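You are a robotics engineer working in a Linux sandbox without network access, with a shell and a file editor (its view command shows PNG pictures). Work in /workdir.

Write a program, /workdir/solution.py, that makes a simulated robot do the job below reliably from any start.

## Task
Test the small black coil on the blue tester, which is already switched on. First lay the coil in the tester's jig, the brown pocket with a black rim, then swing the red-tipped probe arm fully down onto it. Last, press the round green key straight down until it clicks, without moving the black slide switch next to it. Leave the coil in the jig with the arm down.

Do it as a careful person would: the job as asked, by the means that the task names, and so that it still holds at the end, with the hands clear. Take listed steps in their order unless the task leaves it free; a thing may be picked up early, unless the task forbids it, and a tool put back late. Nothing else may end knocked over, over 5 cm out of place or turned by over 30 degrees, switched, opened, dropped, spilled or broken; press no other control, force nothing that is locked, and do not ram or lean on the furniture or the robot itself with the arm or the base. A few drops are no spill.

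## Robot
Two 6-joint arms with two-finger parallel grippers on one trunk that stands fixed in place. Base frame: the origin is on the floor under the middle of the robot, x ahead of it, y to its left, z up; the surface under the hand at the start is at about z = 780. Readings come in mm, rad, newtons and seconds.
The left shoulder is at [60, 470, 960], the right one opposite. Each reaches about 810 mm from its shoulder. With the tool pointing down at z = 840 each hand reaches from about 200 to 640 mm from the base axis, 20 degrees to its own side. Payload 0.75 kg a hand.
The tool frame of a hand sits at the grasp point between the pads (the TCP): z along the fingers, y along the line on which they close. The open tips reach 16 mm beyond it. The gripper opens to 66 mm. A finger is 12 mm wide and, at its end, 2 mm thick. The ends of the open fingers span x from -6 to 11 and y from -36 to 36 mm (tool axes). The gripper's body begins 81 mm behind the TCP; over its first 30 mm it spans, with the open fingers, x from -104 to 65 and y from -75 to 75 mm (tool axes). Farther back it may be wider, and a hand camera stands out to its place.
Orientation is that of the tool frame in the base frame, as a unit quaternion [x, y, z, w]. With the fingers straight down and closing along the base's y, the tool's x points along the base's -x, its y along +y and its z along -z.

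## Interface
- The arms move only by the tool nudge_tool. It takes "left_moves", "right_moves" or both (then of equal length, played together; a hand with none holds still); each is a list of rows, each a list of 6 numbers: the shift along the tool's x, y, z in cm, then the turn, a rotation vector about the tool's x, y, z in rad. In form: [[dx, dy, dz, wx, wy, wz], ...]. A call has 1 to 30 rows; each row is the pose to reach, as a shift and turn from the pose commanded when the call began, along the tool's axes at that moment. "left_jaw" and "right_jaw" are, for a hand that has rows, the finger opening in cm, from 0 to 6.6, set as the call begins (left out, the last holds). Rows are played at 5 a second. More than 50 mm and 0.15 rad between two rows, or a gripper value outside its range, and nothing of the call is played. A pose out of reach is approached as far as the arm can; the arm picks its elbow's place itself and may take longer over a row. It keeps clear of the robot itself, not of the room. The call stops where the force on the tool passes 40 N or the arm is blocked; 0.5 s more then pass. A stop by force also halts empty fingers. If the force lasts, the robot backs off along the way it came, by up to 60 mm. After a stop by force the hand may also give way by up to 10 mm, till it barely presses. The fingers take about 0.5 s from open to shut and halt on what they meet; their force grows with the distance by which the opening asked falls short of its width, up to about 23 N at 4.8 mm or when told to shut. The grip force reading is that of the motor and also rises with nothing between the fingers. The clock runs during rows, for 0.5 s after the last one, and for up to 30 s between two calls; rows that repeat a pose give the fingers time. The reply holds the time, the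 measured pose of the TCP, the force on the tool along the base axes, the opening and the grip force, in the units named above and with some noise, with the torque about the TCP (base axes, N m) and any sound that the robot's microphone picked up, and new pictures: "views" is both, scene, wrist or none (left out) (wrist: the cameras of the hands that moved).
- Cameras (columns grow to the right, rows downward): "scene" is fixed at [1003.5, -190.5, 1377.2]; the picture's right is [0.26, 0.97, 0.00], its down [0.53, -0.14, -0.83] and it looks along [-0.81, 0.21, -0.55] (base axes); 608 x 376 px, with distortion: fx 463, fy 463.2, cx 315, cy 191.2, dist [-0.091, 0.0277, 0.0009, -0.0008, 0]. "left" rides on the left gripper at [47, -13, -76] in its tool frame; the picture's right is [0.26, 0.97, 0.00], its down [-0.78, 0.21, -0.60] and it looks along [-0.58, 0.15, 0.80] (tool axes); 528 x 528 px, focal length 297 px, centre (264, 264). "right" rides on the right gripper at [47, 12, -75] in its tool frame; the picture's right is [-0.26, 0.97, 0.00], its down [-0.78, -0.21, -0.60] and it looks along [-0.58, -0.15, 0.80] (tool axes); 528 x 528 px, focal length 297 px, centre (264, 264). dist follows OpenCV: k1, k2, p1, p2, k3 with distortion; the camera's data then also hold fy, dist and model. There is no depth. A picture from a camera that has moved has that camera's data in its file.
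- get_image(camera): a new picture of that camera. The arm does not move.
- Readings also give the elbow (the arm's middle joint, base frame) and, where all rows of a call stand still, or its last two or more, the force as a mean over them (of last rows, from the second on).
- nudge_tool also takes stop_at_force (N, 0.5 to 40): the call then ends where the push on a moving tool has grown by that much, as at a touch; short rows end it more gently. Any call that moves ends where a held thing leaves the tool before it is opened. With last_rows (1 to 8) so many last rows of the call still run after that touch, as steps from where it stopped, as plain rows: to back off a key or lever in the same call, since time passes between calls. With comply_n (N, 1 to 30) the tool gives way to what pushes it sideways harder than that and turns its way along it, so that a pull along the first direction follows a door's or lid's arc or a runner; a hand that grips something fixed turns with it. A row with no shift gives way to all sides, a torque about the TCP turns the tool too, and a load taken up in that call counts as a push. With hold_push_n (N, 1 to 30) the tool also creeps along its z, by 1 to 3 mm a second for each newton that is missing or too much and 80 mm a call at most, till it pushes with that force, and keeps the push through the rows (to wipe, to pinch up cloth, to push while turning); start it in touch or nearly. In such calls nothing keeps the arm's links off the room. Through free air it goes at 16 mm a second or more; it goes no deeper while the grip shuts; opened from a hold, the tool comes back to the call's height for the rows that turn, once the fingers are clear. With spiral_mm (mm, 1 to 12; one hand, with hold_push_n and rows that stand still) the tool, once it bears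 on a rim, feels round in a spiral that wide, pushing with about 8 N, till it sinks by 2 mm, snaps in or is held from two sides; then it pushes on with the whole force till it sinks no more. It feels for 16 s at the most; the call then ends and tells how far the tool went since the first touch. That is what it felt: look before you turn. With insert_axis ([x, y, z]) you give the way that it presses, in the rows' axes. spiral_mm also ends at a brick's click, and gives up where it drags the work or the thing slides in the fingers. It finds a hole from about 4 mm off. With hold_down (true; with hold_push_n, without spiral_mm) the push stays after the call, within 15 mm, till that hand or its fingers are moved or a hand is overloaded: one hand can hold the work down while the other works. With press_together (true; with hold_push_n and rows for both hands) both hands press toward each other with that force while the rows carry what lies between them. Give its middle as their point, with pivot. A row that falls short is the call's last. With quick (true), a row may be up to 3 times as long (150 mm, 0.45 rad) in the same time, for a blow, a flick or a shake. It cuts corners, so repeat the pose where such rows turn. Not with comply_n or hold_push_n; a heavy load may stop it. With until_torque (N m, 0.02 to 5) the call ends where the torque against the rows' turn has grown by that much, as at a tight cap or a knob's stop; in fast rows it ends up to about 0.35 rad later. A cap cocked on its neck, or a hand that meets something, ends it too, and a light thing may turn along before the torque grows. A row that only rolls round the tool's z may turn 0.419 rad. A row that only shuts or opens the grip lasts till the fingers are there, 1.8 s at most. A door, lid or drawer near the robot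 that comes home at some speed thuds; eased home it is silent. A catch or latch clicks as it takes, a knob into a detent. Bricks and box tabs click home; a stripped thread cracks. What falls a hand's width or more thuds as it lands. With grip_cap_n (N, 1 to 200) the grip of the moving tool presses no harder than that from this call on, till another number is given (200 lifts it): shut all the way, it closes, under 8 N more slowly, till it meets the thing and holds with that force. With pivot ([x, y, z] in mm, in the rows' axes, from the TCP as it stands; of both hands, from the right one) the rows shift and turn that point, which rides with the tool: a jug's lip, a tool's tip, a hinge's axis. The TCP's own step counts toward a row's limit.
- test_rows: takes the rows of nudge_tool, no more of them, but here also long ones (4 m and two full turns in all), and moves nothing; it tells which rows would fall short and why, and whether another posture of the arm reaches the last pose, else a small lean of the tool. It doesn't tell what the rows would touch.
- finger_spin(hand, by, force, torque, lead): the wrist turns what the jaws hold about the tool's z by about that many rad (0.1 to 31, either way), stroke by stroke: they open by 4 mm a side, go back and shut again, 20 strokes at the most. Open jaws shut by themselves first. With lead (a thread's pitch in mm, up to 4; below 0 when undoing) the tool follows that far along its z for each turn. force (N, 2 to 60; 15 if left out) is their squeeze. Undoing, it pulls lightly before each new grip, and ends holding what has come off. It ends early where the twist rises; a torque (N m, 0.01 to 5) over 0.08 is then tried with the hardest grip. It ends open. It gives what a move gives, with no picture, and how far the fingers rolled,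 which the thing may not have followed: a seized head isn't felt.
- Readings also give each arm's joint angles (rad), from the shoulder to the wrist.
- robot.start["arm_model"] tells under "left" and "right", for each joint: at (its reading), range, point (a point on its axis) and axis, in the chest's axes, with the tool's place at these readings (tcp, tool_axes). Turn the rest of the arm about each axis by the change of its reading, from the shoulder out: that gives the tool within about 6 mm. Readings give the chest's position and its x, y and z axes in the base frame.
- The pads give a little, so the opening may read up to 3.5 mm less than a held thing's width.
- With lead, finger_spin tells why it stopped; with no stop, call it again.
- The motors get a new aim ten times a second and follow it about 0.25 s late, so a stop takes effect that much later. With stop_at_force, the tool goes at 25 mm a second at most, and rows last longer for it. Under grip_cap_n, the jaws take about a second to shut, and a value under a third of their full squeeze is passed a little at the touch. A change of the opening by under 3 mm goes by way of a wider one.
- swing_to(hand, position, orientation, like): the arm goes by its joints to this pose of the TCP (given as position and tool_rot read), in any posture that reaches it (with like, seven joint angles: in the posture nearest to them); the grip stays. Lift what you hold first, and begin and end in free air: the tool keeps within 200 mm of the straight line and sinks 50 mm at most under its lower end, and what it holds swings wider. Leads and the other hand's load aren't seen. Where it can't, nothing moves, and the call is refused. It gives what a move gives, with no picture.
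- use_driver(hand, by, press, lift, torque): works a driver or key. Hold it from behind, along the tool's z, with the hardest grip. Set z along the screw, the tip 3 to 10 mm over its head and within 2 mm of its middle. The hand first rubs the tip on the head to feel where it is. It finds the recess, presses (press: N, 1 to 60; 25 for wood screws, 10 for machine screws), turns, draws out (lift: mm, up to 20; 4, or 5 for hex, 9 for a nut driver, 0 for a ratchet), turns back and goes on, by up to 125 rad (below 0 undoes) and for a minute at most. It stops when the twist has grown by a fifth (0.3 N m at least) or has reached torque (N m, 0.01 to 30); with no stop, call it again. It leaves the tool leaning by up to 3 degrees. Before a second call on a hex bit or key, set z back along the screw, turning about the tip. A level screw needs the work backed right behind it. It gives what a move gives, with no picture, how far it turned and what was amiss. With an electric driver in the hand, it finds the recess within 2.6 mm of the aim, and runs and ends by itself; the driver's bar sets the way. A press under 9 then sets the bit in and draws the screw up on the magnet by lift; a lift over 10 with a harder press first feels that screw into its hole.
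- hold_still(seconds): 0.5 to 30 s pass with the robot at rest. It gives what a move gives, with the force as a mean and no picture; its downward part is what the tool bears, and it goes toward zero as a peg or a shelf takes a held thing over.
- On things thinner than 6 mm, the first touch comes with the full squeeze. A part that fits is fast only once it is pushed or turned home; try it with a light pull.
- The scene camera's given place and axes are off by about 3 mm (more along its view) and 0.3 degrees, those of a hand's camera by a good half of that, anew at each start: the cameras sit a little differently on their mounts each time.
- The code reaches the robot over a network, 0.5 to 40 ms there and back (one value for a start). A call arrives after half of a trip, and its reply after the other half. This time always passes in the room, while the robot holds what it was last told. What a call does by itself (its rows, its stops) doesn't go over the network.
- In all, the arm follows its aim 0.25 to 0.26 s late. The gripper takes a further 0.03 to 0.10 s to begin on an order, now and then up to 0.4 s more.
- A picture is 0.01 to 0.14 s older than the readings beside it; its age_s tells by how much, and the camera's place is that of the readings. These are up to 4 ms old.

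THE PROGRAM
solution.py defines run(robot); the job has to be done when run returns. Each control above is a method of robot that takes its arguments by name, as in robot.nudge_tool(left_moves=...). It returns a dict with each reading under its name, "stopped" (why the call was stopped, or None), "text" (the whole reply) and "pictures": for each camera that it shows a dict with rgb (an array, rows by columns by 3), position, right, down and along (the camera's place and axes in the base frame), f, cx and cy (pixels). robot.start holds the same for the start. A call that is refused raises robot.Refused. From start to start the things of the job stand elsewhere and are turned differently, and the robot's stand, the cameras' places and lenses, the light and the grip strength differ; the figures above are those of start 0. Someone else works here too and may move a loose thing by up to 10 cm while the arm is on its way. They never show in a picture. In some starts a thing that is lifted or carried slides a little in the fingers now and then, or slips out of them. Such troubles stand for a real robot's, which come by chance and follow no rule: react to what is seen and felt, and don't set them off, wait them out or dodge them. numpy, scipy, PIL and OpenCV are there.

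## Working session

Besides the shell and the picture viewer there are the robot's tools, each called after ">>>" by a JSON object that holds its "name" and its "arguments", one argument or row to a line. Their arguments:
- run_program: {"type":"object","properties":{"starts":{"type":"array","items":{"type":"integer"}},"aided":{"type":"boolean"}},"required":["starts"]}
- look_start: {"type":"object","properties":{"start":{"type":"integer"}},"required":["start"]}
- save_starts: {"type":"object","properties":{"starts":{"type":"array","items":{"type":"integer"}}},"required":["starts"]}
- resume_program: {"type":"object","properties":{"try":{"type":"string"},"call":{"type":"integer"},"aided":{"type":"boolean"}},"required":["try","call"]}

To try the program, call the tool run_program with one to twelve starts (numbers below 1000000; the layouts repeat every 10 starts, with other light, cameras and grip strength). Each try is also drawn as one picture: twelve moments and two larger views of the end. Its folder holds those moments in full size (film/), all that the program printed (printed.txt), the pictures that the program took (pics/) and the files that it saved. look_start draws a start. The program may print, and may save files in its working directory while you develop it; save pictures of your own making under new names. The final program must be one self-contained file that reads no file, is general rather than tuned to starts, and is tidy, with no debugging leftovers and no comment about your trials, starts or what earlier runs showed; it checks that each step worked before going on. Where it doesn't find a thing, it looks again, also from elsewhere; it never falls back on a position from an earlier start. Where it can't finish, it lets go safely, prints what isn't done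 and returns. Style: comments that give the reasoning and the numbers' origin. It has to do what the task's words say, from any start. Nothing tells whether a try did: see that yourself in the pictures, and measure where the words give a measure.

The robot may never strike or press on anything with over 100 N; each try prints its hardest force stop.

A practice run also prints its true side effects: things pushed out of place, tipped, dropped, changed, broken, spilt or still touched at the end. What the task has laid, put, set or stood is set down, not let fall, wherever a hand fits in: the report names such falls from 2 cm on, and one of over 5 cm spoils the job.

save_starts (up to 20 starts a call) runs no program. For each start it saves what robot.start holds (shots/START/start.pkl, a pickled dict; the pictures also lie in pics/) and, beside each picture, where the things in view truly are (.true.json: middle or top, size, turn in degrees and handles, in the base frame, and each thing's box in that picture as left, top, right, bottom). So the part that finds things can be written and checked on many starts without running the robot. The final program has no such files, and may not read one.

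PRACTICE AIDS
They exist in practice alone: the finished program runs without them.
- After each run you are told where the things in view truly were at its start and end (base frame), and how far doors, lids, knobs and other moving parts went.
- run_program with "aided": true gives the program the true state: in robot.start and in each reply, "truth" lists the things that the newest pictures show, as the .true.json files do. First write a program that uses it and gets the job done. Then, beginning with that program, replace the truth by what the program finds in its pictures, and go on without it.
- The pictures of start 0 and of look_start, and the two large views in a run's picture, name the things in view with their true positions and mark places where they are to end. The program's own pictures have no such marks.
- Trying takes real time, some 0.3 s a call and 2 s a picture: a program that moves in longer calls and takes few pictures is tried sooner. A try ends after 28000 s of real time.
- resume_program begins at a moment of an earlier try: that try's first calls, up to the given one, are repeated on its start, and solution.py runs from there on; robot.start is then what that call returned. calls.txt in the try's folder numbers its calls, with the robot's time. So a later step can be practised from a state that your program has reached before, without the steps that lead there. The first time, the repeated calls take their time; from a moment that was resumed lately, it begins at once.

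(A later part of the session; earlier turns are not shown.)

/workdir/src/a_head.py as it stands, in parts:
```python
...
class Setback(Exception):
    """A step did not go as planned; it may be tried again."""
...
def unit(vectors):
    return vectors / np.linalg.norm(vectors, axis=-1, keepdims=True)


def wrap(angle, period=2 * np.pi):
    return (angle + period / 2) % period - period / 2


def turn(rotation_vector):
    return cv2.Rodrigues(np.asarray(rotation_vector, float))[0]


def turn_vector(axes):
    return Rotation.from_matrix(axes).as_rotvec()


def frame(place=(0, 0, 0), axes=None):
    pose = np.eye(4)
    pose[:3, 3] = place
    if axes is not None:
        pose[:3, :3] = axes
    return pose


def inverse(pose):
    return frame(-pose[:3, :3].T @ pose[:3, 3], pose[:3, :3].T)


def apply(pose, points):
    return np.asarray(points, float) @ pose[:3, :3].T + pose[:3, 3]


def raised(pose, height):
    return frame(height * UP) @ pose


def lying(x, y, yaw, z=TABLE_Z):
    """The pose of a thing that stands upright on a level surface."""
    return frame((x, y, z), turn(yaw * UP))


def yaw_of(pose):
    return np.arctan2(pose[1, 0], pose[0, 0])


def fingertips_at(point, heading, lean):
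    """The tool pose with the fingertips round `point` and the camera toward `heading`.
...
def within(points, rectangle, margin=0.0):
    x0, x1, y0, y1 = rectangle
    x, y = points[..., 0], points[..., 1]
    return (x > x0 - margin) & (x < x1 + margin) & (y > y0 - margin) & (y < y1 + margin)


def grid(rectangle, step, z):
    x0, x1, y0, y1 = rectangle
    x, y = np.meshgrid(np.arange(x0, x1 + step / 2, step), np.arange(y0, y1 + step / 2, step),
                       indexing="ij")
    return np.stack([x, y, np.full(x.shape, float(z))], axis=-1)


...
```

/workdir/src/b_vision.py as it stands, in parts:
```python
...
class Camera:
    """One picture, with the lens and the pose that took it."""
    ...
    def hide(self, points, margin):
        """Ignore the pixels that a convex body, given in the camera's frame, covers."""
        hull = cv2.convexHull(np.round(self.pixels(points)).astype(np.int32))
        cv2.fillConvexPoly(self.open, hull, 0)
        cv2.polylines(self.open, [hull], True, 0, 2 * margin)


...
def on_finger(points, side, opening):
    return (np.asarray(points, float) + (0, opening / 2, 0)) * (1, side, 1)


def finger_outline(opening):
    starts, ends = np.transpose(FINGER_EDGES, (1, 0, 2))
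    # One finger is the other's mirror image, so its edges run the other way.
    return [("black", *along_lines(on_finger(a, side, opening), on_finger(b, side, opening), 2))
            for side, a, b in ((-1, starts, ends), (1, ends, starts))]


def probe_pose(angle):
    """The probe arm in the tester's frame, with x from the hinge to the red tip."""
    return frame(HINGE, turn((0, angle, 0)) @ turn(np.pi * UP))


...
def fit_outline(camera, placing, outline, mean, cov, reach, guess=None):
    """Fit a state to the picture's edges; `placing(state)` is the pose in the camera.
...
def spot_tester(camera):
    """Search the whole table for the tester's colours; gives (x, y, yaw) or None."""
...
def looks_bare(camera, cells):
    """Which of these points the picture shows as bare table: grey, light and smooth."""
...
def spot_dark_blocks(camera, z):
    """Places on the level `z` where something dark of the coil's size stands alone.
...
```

```bash
cd /workdir; cat > src/c_arm.py <<'E'
# ----------------------------------------------------------------------------- arms

JOINTS = [0, 1, 3, 4, 5, 6]  # the third of the seven readings is no joint on these arms
# Measured by moving to and fro: each joint's stiffness (N m/rad), and the torque that
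# the readings show while it creeps forward or backward against its friction (N m).
# Uncorrected, that friction leaves the tool up to 20 mm off in height.
STIFFNESS = np.array([150.0, 145.0, 190.0, 80.0, 75.0, 15.0])
FRICTION_FORWARD = np.array([-0.3, -1.85, -1.55, -0.09, -0.31, -0.03])
FRICTION_BACKWARD = np.array([0.3, 3.3, 2.0, 0.09, 0.31, 0.03])
WRIST = np.array([0.0, 0.0, -200.0])  # in the tool frame, from the arm model
# The links span 606 mm. Nearer to that, friction alone reads as the 40 N of a force stop.
WRIST_REACH = 574.0
TRAVEL_Z = TABLE_Z + 205  # for the fingertips; the raised probe arm stands 175 mm high


class Link:
    """Passes calls to the robot and keeps the newest readings."""

    def __init__(self, robot):
        self.robot = robot
        self.readings = dict(robot.start)

    def call(self, control, **arguments):
        reply = getattr(self.robot, control)(**arguments)
        self.readings.update(reply)
        return reply

    def picture(self, camera):
        return self.call("get_image", camera=camera)["pictures"][camera]


class Arm:
    """One arm, moved in true poses: those of its joint readings plus `offsets`."""

    def __init__(self, link, side, offsets):
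        self.link, self.side, self.offsets = link, side, offsets
        start = link.robot.start
        model = start["arm_model"][side]
        chest = frame(start["chest position"], np.transpose(start["chest axes"]))
        self.rest = np.array(model["at"])[JOINTS]
        self.limits = np.array(model["range"])[JOINTS]
        self.points = apply(chest, model["point"])[JOINTS]
        self.axes = unit(np.array(model["axis"])[JOINTS] @ chest[:3, :3].T)
        self.tool = chest @ frame(model["tcp"], turn(turn_vector(np.transpose(model["tool_axes"]))))
        self.shoulder = self.points[1]
        self.mount_error = np.zeros(3)  # of the hand camera's place, in the tool frame

    def read(self, name):
        return np.array(self.link.readings[f"{self.side}_{name}"])

    @property
    def opening(self):
        return float(self.read("gripper_width"))

    def chain(self, joints):
        """The tool's pose at these joint angles, and the joints' axes and points."""
        motion, axes, points = np.eye(4), [], []
        for axis, point, angle in zip(self.axes, self.points, joints - self.rest):
            axes.append(motion[:3, :3] @ axis)
            points.append(apply(motion, point))
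            rotation = turn(axis * angle)
            motion = motion @ frame(point - rotation @ point, rotation)
        return motion @ self.tool, np.array(axes), np.array(points)

    def forward(self, joints):
        return self.chain(joints)[0]

    def jacobian(self, joints, point=(0, 0, 0)):
        """How a point of the tool shifts and turns with each joint."""
        pose, axes, points = self.chain(joints)
        return np.vstack([np.cross(axes, apply(pose, point) - points).T, axes.T])

    def joints_for(self, pose, seed):
        joints = np.array(seed, float)
        for _ in range(40):
            now = self.forward(joints)
            error = np.append(pose[:3, 3] - now[:3, 3], turn_vector(pose[:3, :3] @ now[:3, :3].T))
            change = np.linalg.lstsq(self.jacobian(joints), error, rcond=None)[0]
            if np.abs(change).max() < 1e-5:
                return joints
            joints += change * min(1, 0.3 / np.abs(change).max())
        return None

    def joints(self):
        """The joint readings, refined by the tool's pose, which is given more finely."""
        pose = frame(self.read("position"), Rotation.from_quat(self.read("tool_rot")).as_matrix())
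        rough = self.read("joint angles")[JOINTS]
        fine = self.joints_for(pose, rough)
        return rough if fine is None else fine

    def pose(self):
        return self.forward(self.joints() + self.offsets)

    def posture(self, pose, slack=0.0):
        """The joint angles that reach a pose with the elbow up, or None."""
        if not 230 < np.linalg.norm(apply(pose, WRIST) - self.shoulder) < WRIST_REACH + slack:
            return None
        seed = self.rest.copy()
        seed[0] += self.axes[0, 2] * wrap(self.bearing(apply(pose, WRIST))
                                          - self.bearing(apply(self.tool, WRIST)))
        twist = self.forward(seed)[:3, :3].T @ pose[:3, :3]
        seed[5] += np.arctan2(twist[1, 0], twist[0, 0]) * np.sign(self.axes[5] @ self.tool[:3, 2])
        joints = self.joints_for(pose, seed)
        if joints is None:
            return None
        joints[5] = wrap(joints[5])
        margin = 0.02 if slack else 0.2  # a plan leaves room for the offsets and corrections
        free = (joints > self.limits[:, 0] + margin) & (joints < self.limits[:, 1] - margin)
        return joints if free.all() else None

    def bearing(self, point):
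        return np.arctan2(point[1] - self.shoulder[1], point[0] - self.shoulder[0])

    def drawn_in(self, pose):
        """The pose, shifted level toward the shoulder as far as the reach demands."""
        out = apply(pose, WRIST) - self.shoulder
        allowed = np.sqrt(max((WRIST_REACH - 10) ** 2 - out[2] ** 2, 0))
        excess = max(0, 1 - allowed / np.linalg.norm(out[:2]))
        return frame((*(-excess * out[:2]), 0)) @ pose

    def lead(self, joints):
        """How far each joint's command now lies ahead of it, told by its torque."""
        # The readings put the friction's force at the wrist.
        load = np.append(self.read("ft_force") / 1000, self.read("torque"))
        return -(self.jacobian(joints, WRIST).T @ load) / STIFFNESS

    def path(self, poses, step):
        """True joint angles along straight lines through the poses, `step` mm apart."""
        path = [self.joints() + self.offsets]
        for pose in poses:
            first, last = path[-1], self.posture(pose, slack=15)
            if last is None:
                raise Setback(f"the {self.side} hand does not reach its goal")
            start = self.forward(first)[:3, 3]
            count = int(1 + max(np.linalg.norm(pose[:3, 3] - start) / step,
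                                np.abs(last - first).max() / 0.12))
            for part in np.arange(1, count + 1) / count:
                # Blending the joints turns the wrist the way round that its stops allow.
                blend = first + part * (last - first)
                between = frame(start + part * (pose[:3, 3] - start), self.forward(blend)[:3, :3])
                joints = self.joints_for(between, blend)
                path.append(blend if joints is None else joints)
        return np.array(path)

    def move(self, *poses, step=30.0, push=0.0):
        """Go through the poses, `step` mm a row, and end pushing down with `push` N.

        Each joint is commanded ahead by what its friction takes. Returns the replies' text.
        """
        path = self.path(poses, step) - self.offsets
        lead = self.lead(path[0])
        commands = [self.forward(path[0] + lead)]
        for part, before, joints in zip(np.linspace(0, 1, len(path))[1:], path, path[1:]):
            change = joints - before
            friction = np.where(change > 0, FRICTION_FORWARD, FRICTION_BACKWARD)
            # A joint that is to stay put is held in the middle of its dead band.
            friction = np.where(np.abs(change) < 3e-4, (FRICTION_FORWARD + FRICTION_BACKWARD) / 2,
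                                friction)
            pushing = self.jacobian(joints, FINGERTIP)[2] / 1000 * push * part
            commands.append(self.forward(joints - (friction + pushing) / STIFFNESS))
        return self.play(commands)

    def play(self, commands):
        """Send commanded poses as rows; the first one is the pose commanded now."""
        rows = [commands[0]]
        for before, command in zip(commands, commands[1:]):
            shift = inverse(before) @ command
            rotation = turn_vector(shift[:3, :3])
            # A row may be 50 mm and 0.15 rad long.
            count = int(1 + max(np.linalg.norm(shift[:3, 3]) / 47, np.linalg.norm(rotation) / 0.14))
            rows += [before @ frame(shift[:3, 3] * k / count, turn(rotation * k / count))
                     for k in range(1, count + 1)]
        text = ""
        for first in range(0, len(rows) - 1, 20):  # 20 rows turn by less than half a turn
            shifts = [inverse(rows[first]) @ row for row in rows[first + 1:first + 21]]
            moves = [[*(s[:3, 3] / 10).tolist(), *turn_vector(s[:3, :3]).tolist()] for s in shifts]
            reply = self.link.call("nudge_tool", **{f"{self.side}_moves": moves})
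            if reply["stopped"]:
                raise Setback(f"the {self.side} arm was stopped: {reply['stopped']}")
            text += reply["text"]
        return text

    def miss(self, pose):
        return np.linalg.norm(apply(pose, FINGERTIP) - apply(self.pose(), FINGERTIP))

    def settle(self, pose, step=10.0, tolerance=1.5):
        """Move to a pose and correct; each call lands some 1.5 mm off by chance."""
        for _ in range(3):
            self.move(pose, step=step)
            if self.miss(pose) < tolerance:
                break

    def travel(self, pose):
        """Go to a pose by way of the height at which nothing is in the way."""
        now = self.pose()
        over = [self.drawn_in(raised(p, TRAVEL_Z - apply(p, FINGERTIP)[2]))
                for p in (now, pose) if apply(p, FINGERTIP)[2] < TRAVEL_Z - 10]
        self.move(*over, pose, step=40)

    def overview(self, point):
        """A pose high over a point, or as near as may be, with the camera looking outward."""
        return self.drawn_in(fingertips_at((point[0], point[1], TRAVEL_Z),
                                           self.bearing(point) + np.pi, 0))

    def grip(self, opening, cap=200.0):
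        """Set the fingers, pressing with `cap` N at most, and wait for them."""
        # They may start 0.5 s late and take a second under a cap.
        self.link.call("nudge_tool", grip_cap_n=cap, **{f"{self.side}_moves": [[0.0] * 6] * 6,
                                                        f"{self.side}_jaw": opening / 10})

    def look(self):
        return HandCamera(self, self.link.picture(self.side))

    def check_mount(self):
        """Find where the camera truly sits by the fingers' edges; it is some 2 mm off."""
        camera = Camera(self.link.picture(self.side))
        mount = inverse(self.forward(self.joints())) @ camera.pose
        fit = fit_outline(camera, lambda error: inverse(frame(error) @ mount),
                          lambda _: finger_outline(self.opening), np.zeros(3), np.eye(3) * 4, 16)
        if fit.share["black"] > 0.6:
            self.mount_error = fit.state


class HandCamera(Camera):
    """A hand camera's picture, put at the arm's true pose and with the fingers masked."""

    def __init__(self, arm, picture):
        super().__init__(picture)
        self.arm, self.joints = arm, arm.joints()
        self.mount = frame(arm.mount_error) @ inverse(arm.forward(self.joints)) @ self.pose
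        self.pose = self.pose_with(arm.offsets)
        for side in (-1, 1):
            self.hide(apply(inverse(self.mount), on_finger(FINGER_HULL, side, arm.opening)), 3)

    def pose_with(self, offsets):
        return self.arm.forward(self.joints + offsets) @ self.mount


E
cat > src/d_job.py <<'E'
# ---------------------------------------------------------------------- free room

MAP = grid(WORKSPACE, 5.0, TABLE_Z)


class Room:
    """What stands on the table, to judge how much room a pose leaves the hand."""

    def __init__(self, cameras, tester, coil):
        # A cell that any picture shows as bare is bare; specks of dirt do not count.
        bare = np.any([looks_bare(camera, MAP) for camera in cameras], axis=0)
        bare |= np.linalg.norm(MAP[..., :2] - coil[:2, 3], axis=-1) < 32
        clutter = cv2.morphologyEx(np.uint8(~bare), cv2.MORPH_OPEN, np.ones((3, 3))) > 0
        local = apply(inverse(tester), MAP)
        # Heights: the tester's controls, the open cartons, and the raised probe arm.
        self.layers = [(height, 5 * cv2.distanceTransform(np.uint8(~cells), cv2.DIST_L2, 5))
                       for height, cells in ((50, within(local, CASE, 2)),
                                             (97, clutter & ~within(local, CASE, 12)),
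                                             (175, within(local, (25, 75, 28, 62))))]

    def round(self, tool, opening):
        """The least level gap between the hand and anything that comes up to its height."""
        # Discs (tool x, y, z, radius) that cover fingers, rail, camera and motor housing.
        discs = np.array([(x, side * (opening / 2 + y), z, radius) for side in (-1, 1)
                          for x, y, z, radius in ((3, 1, 16, 5), (0, 8, -14, 12), (0, 15, -45, 22))]
                         + [(0, y, -81, 25) for y in (-55, 0, 55)]
                         + [(47, 0, -66, 25), (-50, 0, -81, 22), (-82, 0, -81, 22)])
        centres = apply(tool, discs[:, :3])
        cells = np.clip(np.round((centres - MAP[0, 0])[:, :2] / 5), 0, np.array(MAP.shape[:2]) - 1)
        i, j = cells.astype(int).T
        return min(np.where(centres[:, 2] < TABLE_Z + height + 5, gaps[i, j] - discs[:, 3], 99).min()
                   for height, gaps in self.layers)


# ------------------------------------------------------------------------- the job

# The estimate that the pictures refine: both arms' joint offsets, then the tester's
# x, y and yaw.
SLOTS = {"left": slice(0, 6), "right": slice(6, 12), "tester": slice(12, 15)}
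# The offsets are of a few degrees, and vary a little with the posture.
OFFSET_SPREAD = np.array([1.0, 1.0, 1.5, 2.0, 3.0, 2.5]) * DEG
OFFSET_DRIFT = np.array([0.1, 0.1, 0.15, 0.3, 0.3, 0.3]) * DEG

# Upright, the hand's body would meet the raised probe arm. With the camera toward the
# hinge and this lean it clears it by 30 mm, and the camera looks down into the jig.
JIG_LEAN = 20 * DEG
GRIP_HEIGHT = 8.0  # of the fingertips over the coil's underside: above strip and jig rim
GRIP_OPENING = 46.0  # 11 mm a side round the block
SURVEY = [(350, -200), (330, 0), (350, 200), (480, -330), (480, 330), (260, -330), (260, 330)]

# The hand closes on the coil's sides for a `turn` of 0 or 180 degrees from the coil's
# axis to the hand's heading, and on its ends for 90 or 270.
Grip = namedtuple("Grip", "arm turn lean")


def gripping(grip, coil):
    return fingertips_at(coil[:3, 3] + GRIP_HEIGHT * UP, yaw_of(coil) + grip.turn, grip.lean)


def nudged(pose, change):
    """A coil's pose, shifted along and turned about its own axes through its middle."""
    middle = COIL_TOP / 2 * UP
    return pose @ frame(middle + change[:3], turn(change[3:])) @ frame(-middle)


def coil_match(fit):
    return (2 * fit.share["black"] + fit.share["brass"] + fit.share["copper"]) / 4


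class Job:
    def __init__(self, robot):
        self.link = Link(robot)
        self.state = np.zeros(15)
        self.cov = np.diag([*OFFSET_SPREAD, *OFFSET_SPREAD, 1, 1, 1]) ** 2
        self.arms = [Arm(self.link, side, self.state[SLOTS[side]]) for side in ("left", "right")]
        self.active = None  # the arm that has the table to itself
        self.calibrated = set()
        self.held = None  # the coil's pose in the active hand
        self.views = []

    @property
    def tester(self):
        return lying(*self.state[SLOTS["tester"]])

    # ---- looking

    def reset_tester(self, place, spread):
        slots = SLOTS["tester"]
        self.state[slots] = place
        self.cov[slots], self.cov[:, slots] = 0, 0
        self.cov[slots, slots] = np.diag([spread, spread, spread / 6 * DEG]) ** 2

    def loosened(self, arm):
        cov, slots = self.cov.copy(), SLOTS[arm.side]
        cov[slots, slots] += np.diag(OFFSET_DRIFT ** 2)
        return cov

    def adopt(self, fit, camera):
        self.state[:], self.cov = fit.state[:15], fit.cov[:15, :15]
        camera.pose = camera.pose_with(camera.arm.offsets)

    def find_tester(self):
        camera = Camera(self.link.robot.start["pictures"]["scene"])
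        place = spot_tester(camera)
        fit = fit_outline(camera, lambda s: inverse(camera.pose) @ lying(*s), tester_outline,
                          place, np.diag([10, 10, 0.1]) ** 2, 4)
        self.reset_tester(fit.state, 6.0)

    def see_tester(self, camera):
        """Refine the estimate by a hand's picture of the tester."""
        arm, tester = camera.arm, SLOTS["tester"]

        def attempt(guess):
            fit = fit_outline(camera, lambda s: inverse(camera.pose_with(s[SLOTS[arm.side]]))
                              @ lying(*s[tester]), tester_outline, self.state, self.loosened(arm),
                              12, guess)
            note('tester', camera, fit)
            return fit if fit.matched > 45 and fit.share["panel"] > 0.7 else None

        fit = attempt(self.state) if arm in self.calibrated else None
        if fit is None:
            place = spot_tester(camera)
            if place is not None:
                fit = attempt(np.append(self.state[:12], place))
        if fit is None:
            raise Setback("the tester is not to be seen")
        self.adopt(fit, camera)

    def fit_coil(self, camera, pose, spread, reach):
        """Fit the coil near a pose, and with it the arm's offsets."""
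        slots = SLOTS[camera.arm.side]
        cov = np.pad(self.loosened(camera.arm), (0, 6))
        cov[15:, 15:] = np.diag(spread) ** 2
        fit = fit_outline(camera, lambda s: inverse(camera.pose_with(s[slots])) @ nudged(pose, s[15:]),
                          coil_outline, np.append(self.state, np.zeros(6)), cov, reach)
        return fit, nudged(pose, fit.state[15:])

    def see_coil(self, camera, near=None):
        """The coil's pose on the table by a hand's picture, or None."""
        spread = (15, 15, 0.2, 0.2 * DEG, 0.2 * DEG, 20 * DEG)
        trials = [] if near is None else [[near, near @ frame(axes=turn(90 * DEG * UP))]]
        trials += [[lying(*point[:2], yaw) for yaw in np.arange(6) * 30 * DEG]
                   for _, point in spot_dark_blocks(camera, TABLE_Z)[:4]]
        for poses in trials:
            reach = 6 * camera.focal[0] / np.linalg.norm(poses[0][:3, 3] - camera.pose[:3, 3])
            fit, coil = max((self.fit_coil(camera, pose, spread, reach) for pose in poses),
                            key=lambda found: coil_match(found[0]))
            note('coil', camera, fit, coil)
            if coil_match(fit) > 0.55:
                self.adopt(fit, camera)
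                yaw = yaw_of(coil)
                if near is not None:  # both ends look alike
                    yaw = yaw_of(near) + wrap(yaw - yaw_of(near), np.pi)
                return lying(coil[0, 3], coil[1, 3], yaw)
        return None

    def see_held(self, camera):
        """Measure how the coil sits in the fingers, since it may have slid."""
        across = np.abs(self.held[1, :3])  # the pads leave it free but along and about this axis
        spread = np.append(4 - 3 * across, (3 + 9 * across) * DEG)
        fit = fit_outline(camera, lambda s: inverse(camera.mount) @ nudged(self.held, s),
                          coil_outline, np.zeros(6), np.diag(spread) ** 2, 14)
        note('held', camera, fit, nudged(self.held, fit.state))
        if fit.share["black"] > 0.5:
            self.held = nudged(self.held, fit.state)
        camera.hide(apply(inverse(camera.mount) @ self.held, COIL_BODY), 4)

    # ---- taking turns

    def park(self, arm):
        arm.travel(arm.overview((300, 0.8 * arm.shoulder[1])))

    def use(self, arm):
        """Give this arm the table; the first time, calibrate it over the tester."""
        if self.active is not arm:
            self.park(next(other for other in self.arms if other is not arm))
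            self.active = arm
        if arm not in self.calibrated:
            arm.travel(arm.overview(apply(self.tester, (0, 0, 0))))
            arm.check_mount()
            camera = arm.look()
            self.see_tester(camera)
            self.views.append(camera)
            self.calibrated.add(arm)

    def nearest(self, point):
        return min(self.arms, key=lambda arm: np.linalg.norm(arm.shoulder[:2] - point[:2]))

    # ---- step 1: the coil

    def find_coil(self, hints):
        """Look over likely places, then over the whole table, till a hand sees the coil."""
        scene = Camera(self.link.picture("scene"))
        self.views = [scene]
        likely = [point for _, point in spot_dark_blocks(scene, TABLE_Z)
                  if not within(apply(inverse(self.tester), point), CASE)][:3]
        for arm, point in hints + [(self.nearest(np.array(p)), p) for p in likely + SURVEY]:
            self.use(arm)
            arm.travel(arm.overview(point))
            camera = arm.look()
            coil = self.see_coil(camera)
            self.views.append(camera)
            if coil is not None:
                return coil
        raise Setback("the coil is not to be seen")

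    def best_grip(self, grips, coil, room):
        """Of the grips in reach the one with most room, and that room (25 mm are plenty)."""
        options = [(None, -np.inf, -np.inf)]
        for grip in grips:
            tool = gripping(grip, coil)
            joints = grip.arm.posture(tool)
            if joints is not None and grip.arm.posture(raised(tool, 25)) is not None:
                gap = room.round(tool, GRIP_OPENING)
                options.append((grip, gap, min(gap, 25) - 20 * grip.lean - abs(joints[5])
                                - 3 * abs(np.sin(grip.turn)) + 2 * (grip.arm is self.active)))
        return max(options, key=lambda option: option[2])[:2]

    def jig_grips(self):
        placer = self.nearest(apply(self.tester, SEAT))
        return [Grip(placer, quarter * np.pi / 2, JIG_LEAN) for quarter in (1, 3)]

    def handover(self, grip, coil, room):
        """The pose to set the coil down in so that the hand at the jig can take it."""
        best, best_merit = None, -np.inf
        start, goal = coil[:3, 3], apply(self.tester, SEAT)
        for point in grid((240, 480, -180, 180), 20, TABLE_Z).reshape(-1, 3):
            detour = np.linalg.norm(point - start) + np.linalg.norm(point - goal)
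            for swing, half in product(np.arange(-3, 4) * 30 * DEG, (0, np.pi)):
                pose = lying(*point[:2], yaw_of(self.tester) + np.pi / 2 + swing + half)
                cost = 0.05 * detour + 2 * abs(swing) + abs(wrap(yaw_of(pose) - yaw_of(coil)))
                gap = min(room.round(gripping(grip, pose), GRIP_OPENING), 35)
                if gap - cost > best_merit and grip.arm.posture(raised(gripping(grip, pose), 40)) is not None:
                    taken = self.best_grip(self.jig_grips(), raised(pose, 0), room)[1]
                    if min(gap, taken) - cost > best_merit and min(gap, taken) > 15:
                        best, best_merit = pose, min(gap, taken) - cost
        if best is None:
            raise Setback("there is no bare place for the coil that both hands reach")
        return best

    def pick(self, grip, coil):
        """Take the coil, looking again at each stage of the way down. Returns where it lay."""
        arm = grip.arm
        self.use(arm)
        arm.grip(GRIP_OPENING)
        arm.travel(arm.drawn_in(raised(gripping(grip, coil), 70)))
        for height in (22, 0, 0):
            seen = self.see_coil(arm.look(), coil)
            if seen is None or np.linalg.norm(seen[:3, 3] - coil[:3, 3]) > 20 or abs(wrap(yaw_of(seen) - yaw_of(coil))) > 20 * DEG:
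                raise Setback("the coil is no longer where it was")
            coil = seen
            if arm.miss(raised(gripping(grip, coil), height)) > 2:
                arm.settle(raised(gripping(grip, coil), height))
        arm.grip(0)
        if not 17 < arm.opening < 26:
            raise Setback(f"the fingers shut to {arm.opening:.0f} mm, which is not the coil")
        self.held = inverse(arm.pose()) @ coil
        self.held[1, 3] = 0
        return coil

    def holding_at(self, coil, height=0.0):
        return raised(coil @ inverse(self.held), height)

    def release(self):
        arm = self.active
        arm.grip(36)
        self.held = None
        arm.move(arm.drawn_in(raised(arm.pose(), 45)), step=12)

    def ferry(self, grip, coil, goal, room):
        arm = grip.arm
        coil = self.pick(grip, coil)
        way = arm.path([self.holding_at(coil), self.holding_at(goal)], 10)
        height = next((h for h in (15, 60) if min(room.round(raised(arm.forward(j), h), 24) for j in way) > 8), 110)
        arm.move(arm.drawn_in(self.holding_at(coil, height)), step=10)
        self.see_held(arm.look())
        arm.move(arm.drawn_in(self.holding_at(goal, height)), self.holding_at(goal, 12), step=20)
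        self.see_held(arm.look())
        arm.move(self.holding_at(goal, -2.5), step=4)
        self.release()

    def seat(self):
        """The coil's pose in the jig, with the end foremost that the grip needs."""
        seat = self.tester @ lying(*SEAT[:2], np.pi / 2, SEAT[2])
        if self.held is not None and (seat @ inverse(self.held))[:3, 0] @ self.tester[:3, 0] < 0:
            seat = seat @ frame(axes=turn(np.pi * UP))
        return seat

    def insert(self, grip, coil):
        arm = grip.arm
        coil = self.pick(grip, coil)
        arm.move(self.holding_at(coil, 15), step=8)
        self.see_held(arm.look())
        arm.move(arm.drawn_in(self.holding_at(coil, 68)), self.holding_at(self.seat(), 26), step=20)
        for height in (10, 10, -2):
            camera = arm.look()
            self.see_held(camera)
            self.see_tester(camera)
            goal = self.holding_at(self.seat(), height)
            if height < 0:
                arm.move(goal, step=3)
            elif arm.miss(goal) > 1.5:
                arm.settle(goal, step=6)
        camera = arm.look()
        self.see_held(camera)
        self.see_tester(camera)
        print('seated at', (inverse(self.seat()) @ arm.pose() @ self.held)[:3, 3])
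        self.release()
        camera = arm.look()
        self.see_tester(camera)
        fit, pose = self.fit_coil(camera, self.seat(), (4, 4, 1, 3 * DEG, 3 * DEG, 10 * DEG), 12)
        note('jig', camera, fit, pose)

    def lay_coil(self):
        hints = []
        for _ in range(6):
            try:
                coil = self.find_coil(hints)
                hints = []
                room = Room(self.views, self.tester, coil)
                grip, gap = self.best_grip(self.jig_grips(), coil, room)
                print('jig grip', grip, gap)
                if gap > 10:
                    self.insert(grip, coil)
                    return
                grip, gap = self.best_grip([Grip(arm, quarter * np.pi / 2, lean) for arm in self.arms
                                            for quarter in range(4) for lean in (0, 20 * DEG)], coil, room)
                goal = self.handover(grip, coil, room)
                print('ferry', grip.arm.side, grip[1:], gap, goal[:3, 3], yaw_of(goal) / DEG)
                self.ferry(grip, coil, goal, room)
                hints = [(self.jig_grips()[0].arm, goal[:3, 3])]
            except Setback as why:
                print(why)
                self.held = None
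                self.active.grip(GRIP_OPENING)
        raise Setback("the coil is not in the jig")

    # ---- step 2: the probe arm

    def pinching(self, angle):
        lean = 45 * DEG * angle / PROBE_UP + 5 * DEG
        pose = fingertips_at(apply(self.tester @ probe_pose(angle), (91, 0, 0)), yaw_of(self.tester), lean)
        return pose @ frame((0, 0, 4))

    def see_probe(self, camera):
        fits = [fit_outline(camera, lambda s: inverse(camera.pose) @ self.tester @ probe_pose(s[0]) @ frame(s[1:]),
                            red_tip_outline, np.array([angle, 0, 0, 0]), np.diag([5 * DEG, .5, 1, .5]) ** 2, 12)
                for angle in np.arange(0, 106, 7) * DEG]
        fit = max(fits, key=lambda f: f.matched)
        note('probe', camera, fit)
        return fit.state[0]

    def lower_probe(self):
        arm = self.active
        arm.travel(self.pinching(PROBE_UP) @ frame((0, 0, -70)))
        for back in (30, 0):
            camera = arm.look()
            self.see_tester(camera)
            self.see_probe(camera)
            arm.settle(self.pinching(PROBE_UP) @ frame((0, 0, -back)))
        self.see_probe(arm.look())
        arm.grip(0, cap=6)
        print('pinch', arm.opening, arm.read('grasp_force'))
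        for a in (80, 50, 20):
            arm.move(*[self.pinching(b * DEG) for b in np.linspace(a + 25, a, 6)])
            print(arm.read('ft_force'), arm.opening, arm.miss(self.pinching(a * DEG)))
            self.see_probe(arm.look())
        print(arm.move(*[self.pinching(b * DEG) for b in np.linspace(18, -3, 10)]))
        print(arm.read('ft_force'), arm.opening, arm.miss(self.pinching(0)))
        self.see_probe(arm.look())
        self.release()
        camera = arm.look()
        self.see_tester(camera)
        self.see_probe(camera)

    # ---- step 3: the key

    def press_key(self):
        def over(height):
            return fingertips_at(apply(self.tester, KEY + height * UP), yaw_of(self.tester), lean)

        for lean, arm in product((0, 10 * DEG, 20 * DEG), self.arms):
            if arm.posture(over(30)) is not None:
                break
        self.use(arm)
        arm.travel(arm.drawn_in(over(50)))
        self.see_tester(arm.look())
        arm.grip(0)
        arm.settle(over(10))
        self.see_tester(arm.look())
        arm.settle(over(4))
        for push in (2, 4, 7, 10, 14):
            text = arm.move(over(-4), step=2, push=push)
            print('push', push, (inverse(over(0)) @ arm.pose())[:3, 3], arm.read('ft_force'))
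            if "click" in text:
                print(text)
                break
        arm.look()
        print(arm.move(over(25), step=8))


def run(robot):
    job = Job(robot)
    job.find_tester()
    job.lay_coil()
    job.lower_probe()
    job.press_key()
    job.park(job.active)
E
cat > dev/hook.py <<'E'


# ---- development hook
import pickle, traceback
np.set_printoptions(precision=2, suppress=True, linewidth=170)
_LOG, _NOTES = [], []
def note(tag, camera, fit, pose=None):
    print(f'  [{len(_LOG)}] {tag}', fit.matched, {k: round(float(v), 2) for k, v in fit.share.items() if v},
          '' if pose is None else (pose[:3, 3], turn_vector(pose[:3, :3]) / DEG), fit.state[:1] / DEG if tag == 'probe' else '')
    _NOTES.append((len(_LOG) - 1, tag, dict(pose=camera.pose, mount=getattr(camera, 'mount', None), state=fit.state, obj=pose, share=fit.share)))
_call = Link.call
def _logged(self, control, **a):
    r = _call(self, control, **a); _LOG.append((control, a, r)); return r
Link.call = _logged
_move = Arm.move
def _mv(self, *poses, **k):
    t = _move(self, *poses, **k)
    print(f'  [{len(_LOG)}] t={self.link.readings["t"]} {self.side} to', apply(poses[-1], FINGERTIP).round(0), 'miss', (apply(self.pose(), FINGERTIP) - apply(poses[-1], FINGERTIP)).round(1), 'F', self.read('ft_force'), 'w', self.opening)
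    return t
Arm.move = _mv
_run = run
def run(robot):
    try: _run(robot)
    finally: pickle.dump(dict(start=robot.start, log=_LOG, notes=_NOTES), open('log.pkl', 'wb'))
E
cat > build.sh <<'E'
#!/bin/bash
cd /workdir; cat src/[a-z]_*.py > solution.py
[ "$1" = dev ] && cat dev/hook.py >> solution.py
python3 -c "import ast;ast.parse(open('solution.py').read())"
E
chmod +x build.sh; ./build.sh dev
cat > dev/t_plan.py <<'E'
import time,pickle,types
exec(open('solution.py').read())
st=pickle.load(open('shots/0/start.pkl','rb'))
job=Job(types.SimpleNamespace(start=st)); job.find_tester(); print(job.state[12:])
coil=lying(469,-238,68*DEG); room=Room([Camera(st['pictures']['scene'])],job.tester,coil)
print(job.best_grip(job.jig_grips(),coil,room))
g,gap=job.best_grip([Grip(arm,q*np.pi/2,l) for arm in job.arms for q in range(4) for l in (0,20*DEG)],coil,room); print(g,gap)
t=time.time(); h=job.handover(g,coil,room); print(h[:3,3],yaw_of(h)/DEG,time.time()-t)
for a in (105,50,0): print(job.arms[0].posture(job.pinching(a*DEG)), job.pinching(a*DEG)[:3,3])
print(job.arms[0].posture(job.pinching(105*DEG)@frame((0,0,-70))))
for arm in job.arms: print(arm.posture(arm.overview(job.tester[:3,3])),arm.posture(arm.overview((300,.8*arm.shoulder[1]))))
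E
python3 dev/t_plan.py
```

```text
[480.82  68.16   0.01]
(None, -inf)
Grip(arm=<__main__.Arm object at 0x7f5a308dc410>, turn=1.5707963267948966, lean=0) 23.0Traceback (most recent call last):
  File "/workdir/dev/t_plan.py", line 8, in <module>
    t=time.time(); h=job.handover(g,coil,room); print(h[:3,3],yaw_of(h)/DEG,time.time()-t)
                     ~~~~~~~~~~~~^^^^^^^^^^^^^
  File "<string>", line 908, in handover
Setback: there is no bare place for the coil that both hands reach
```

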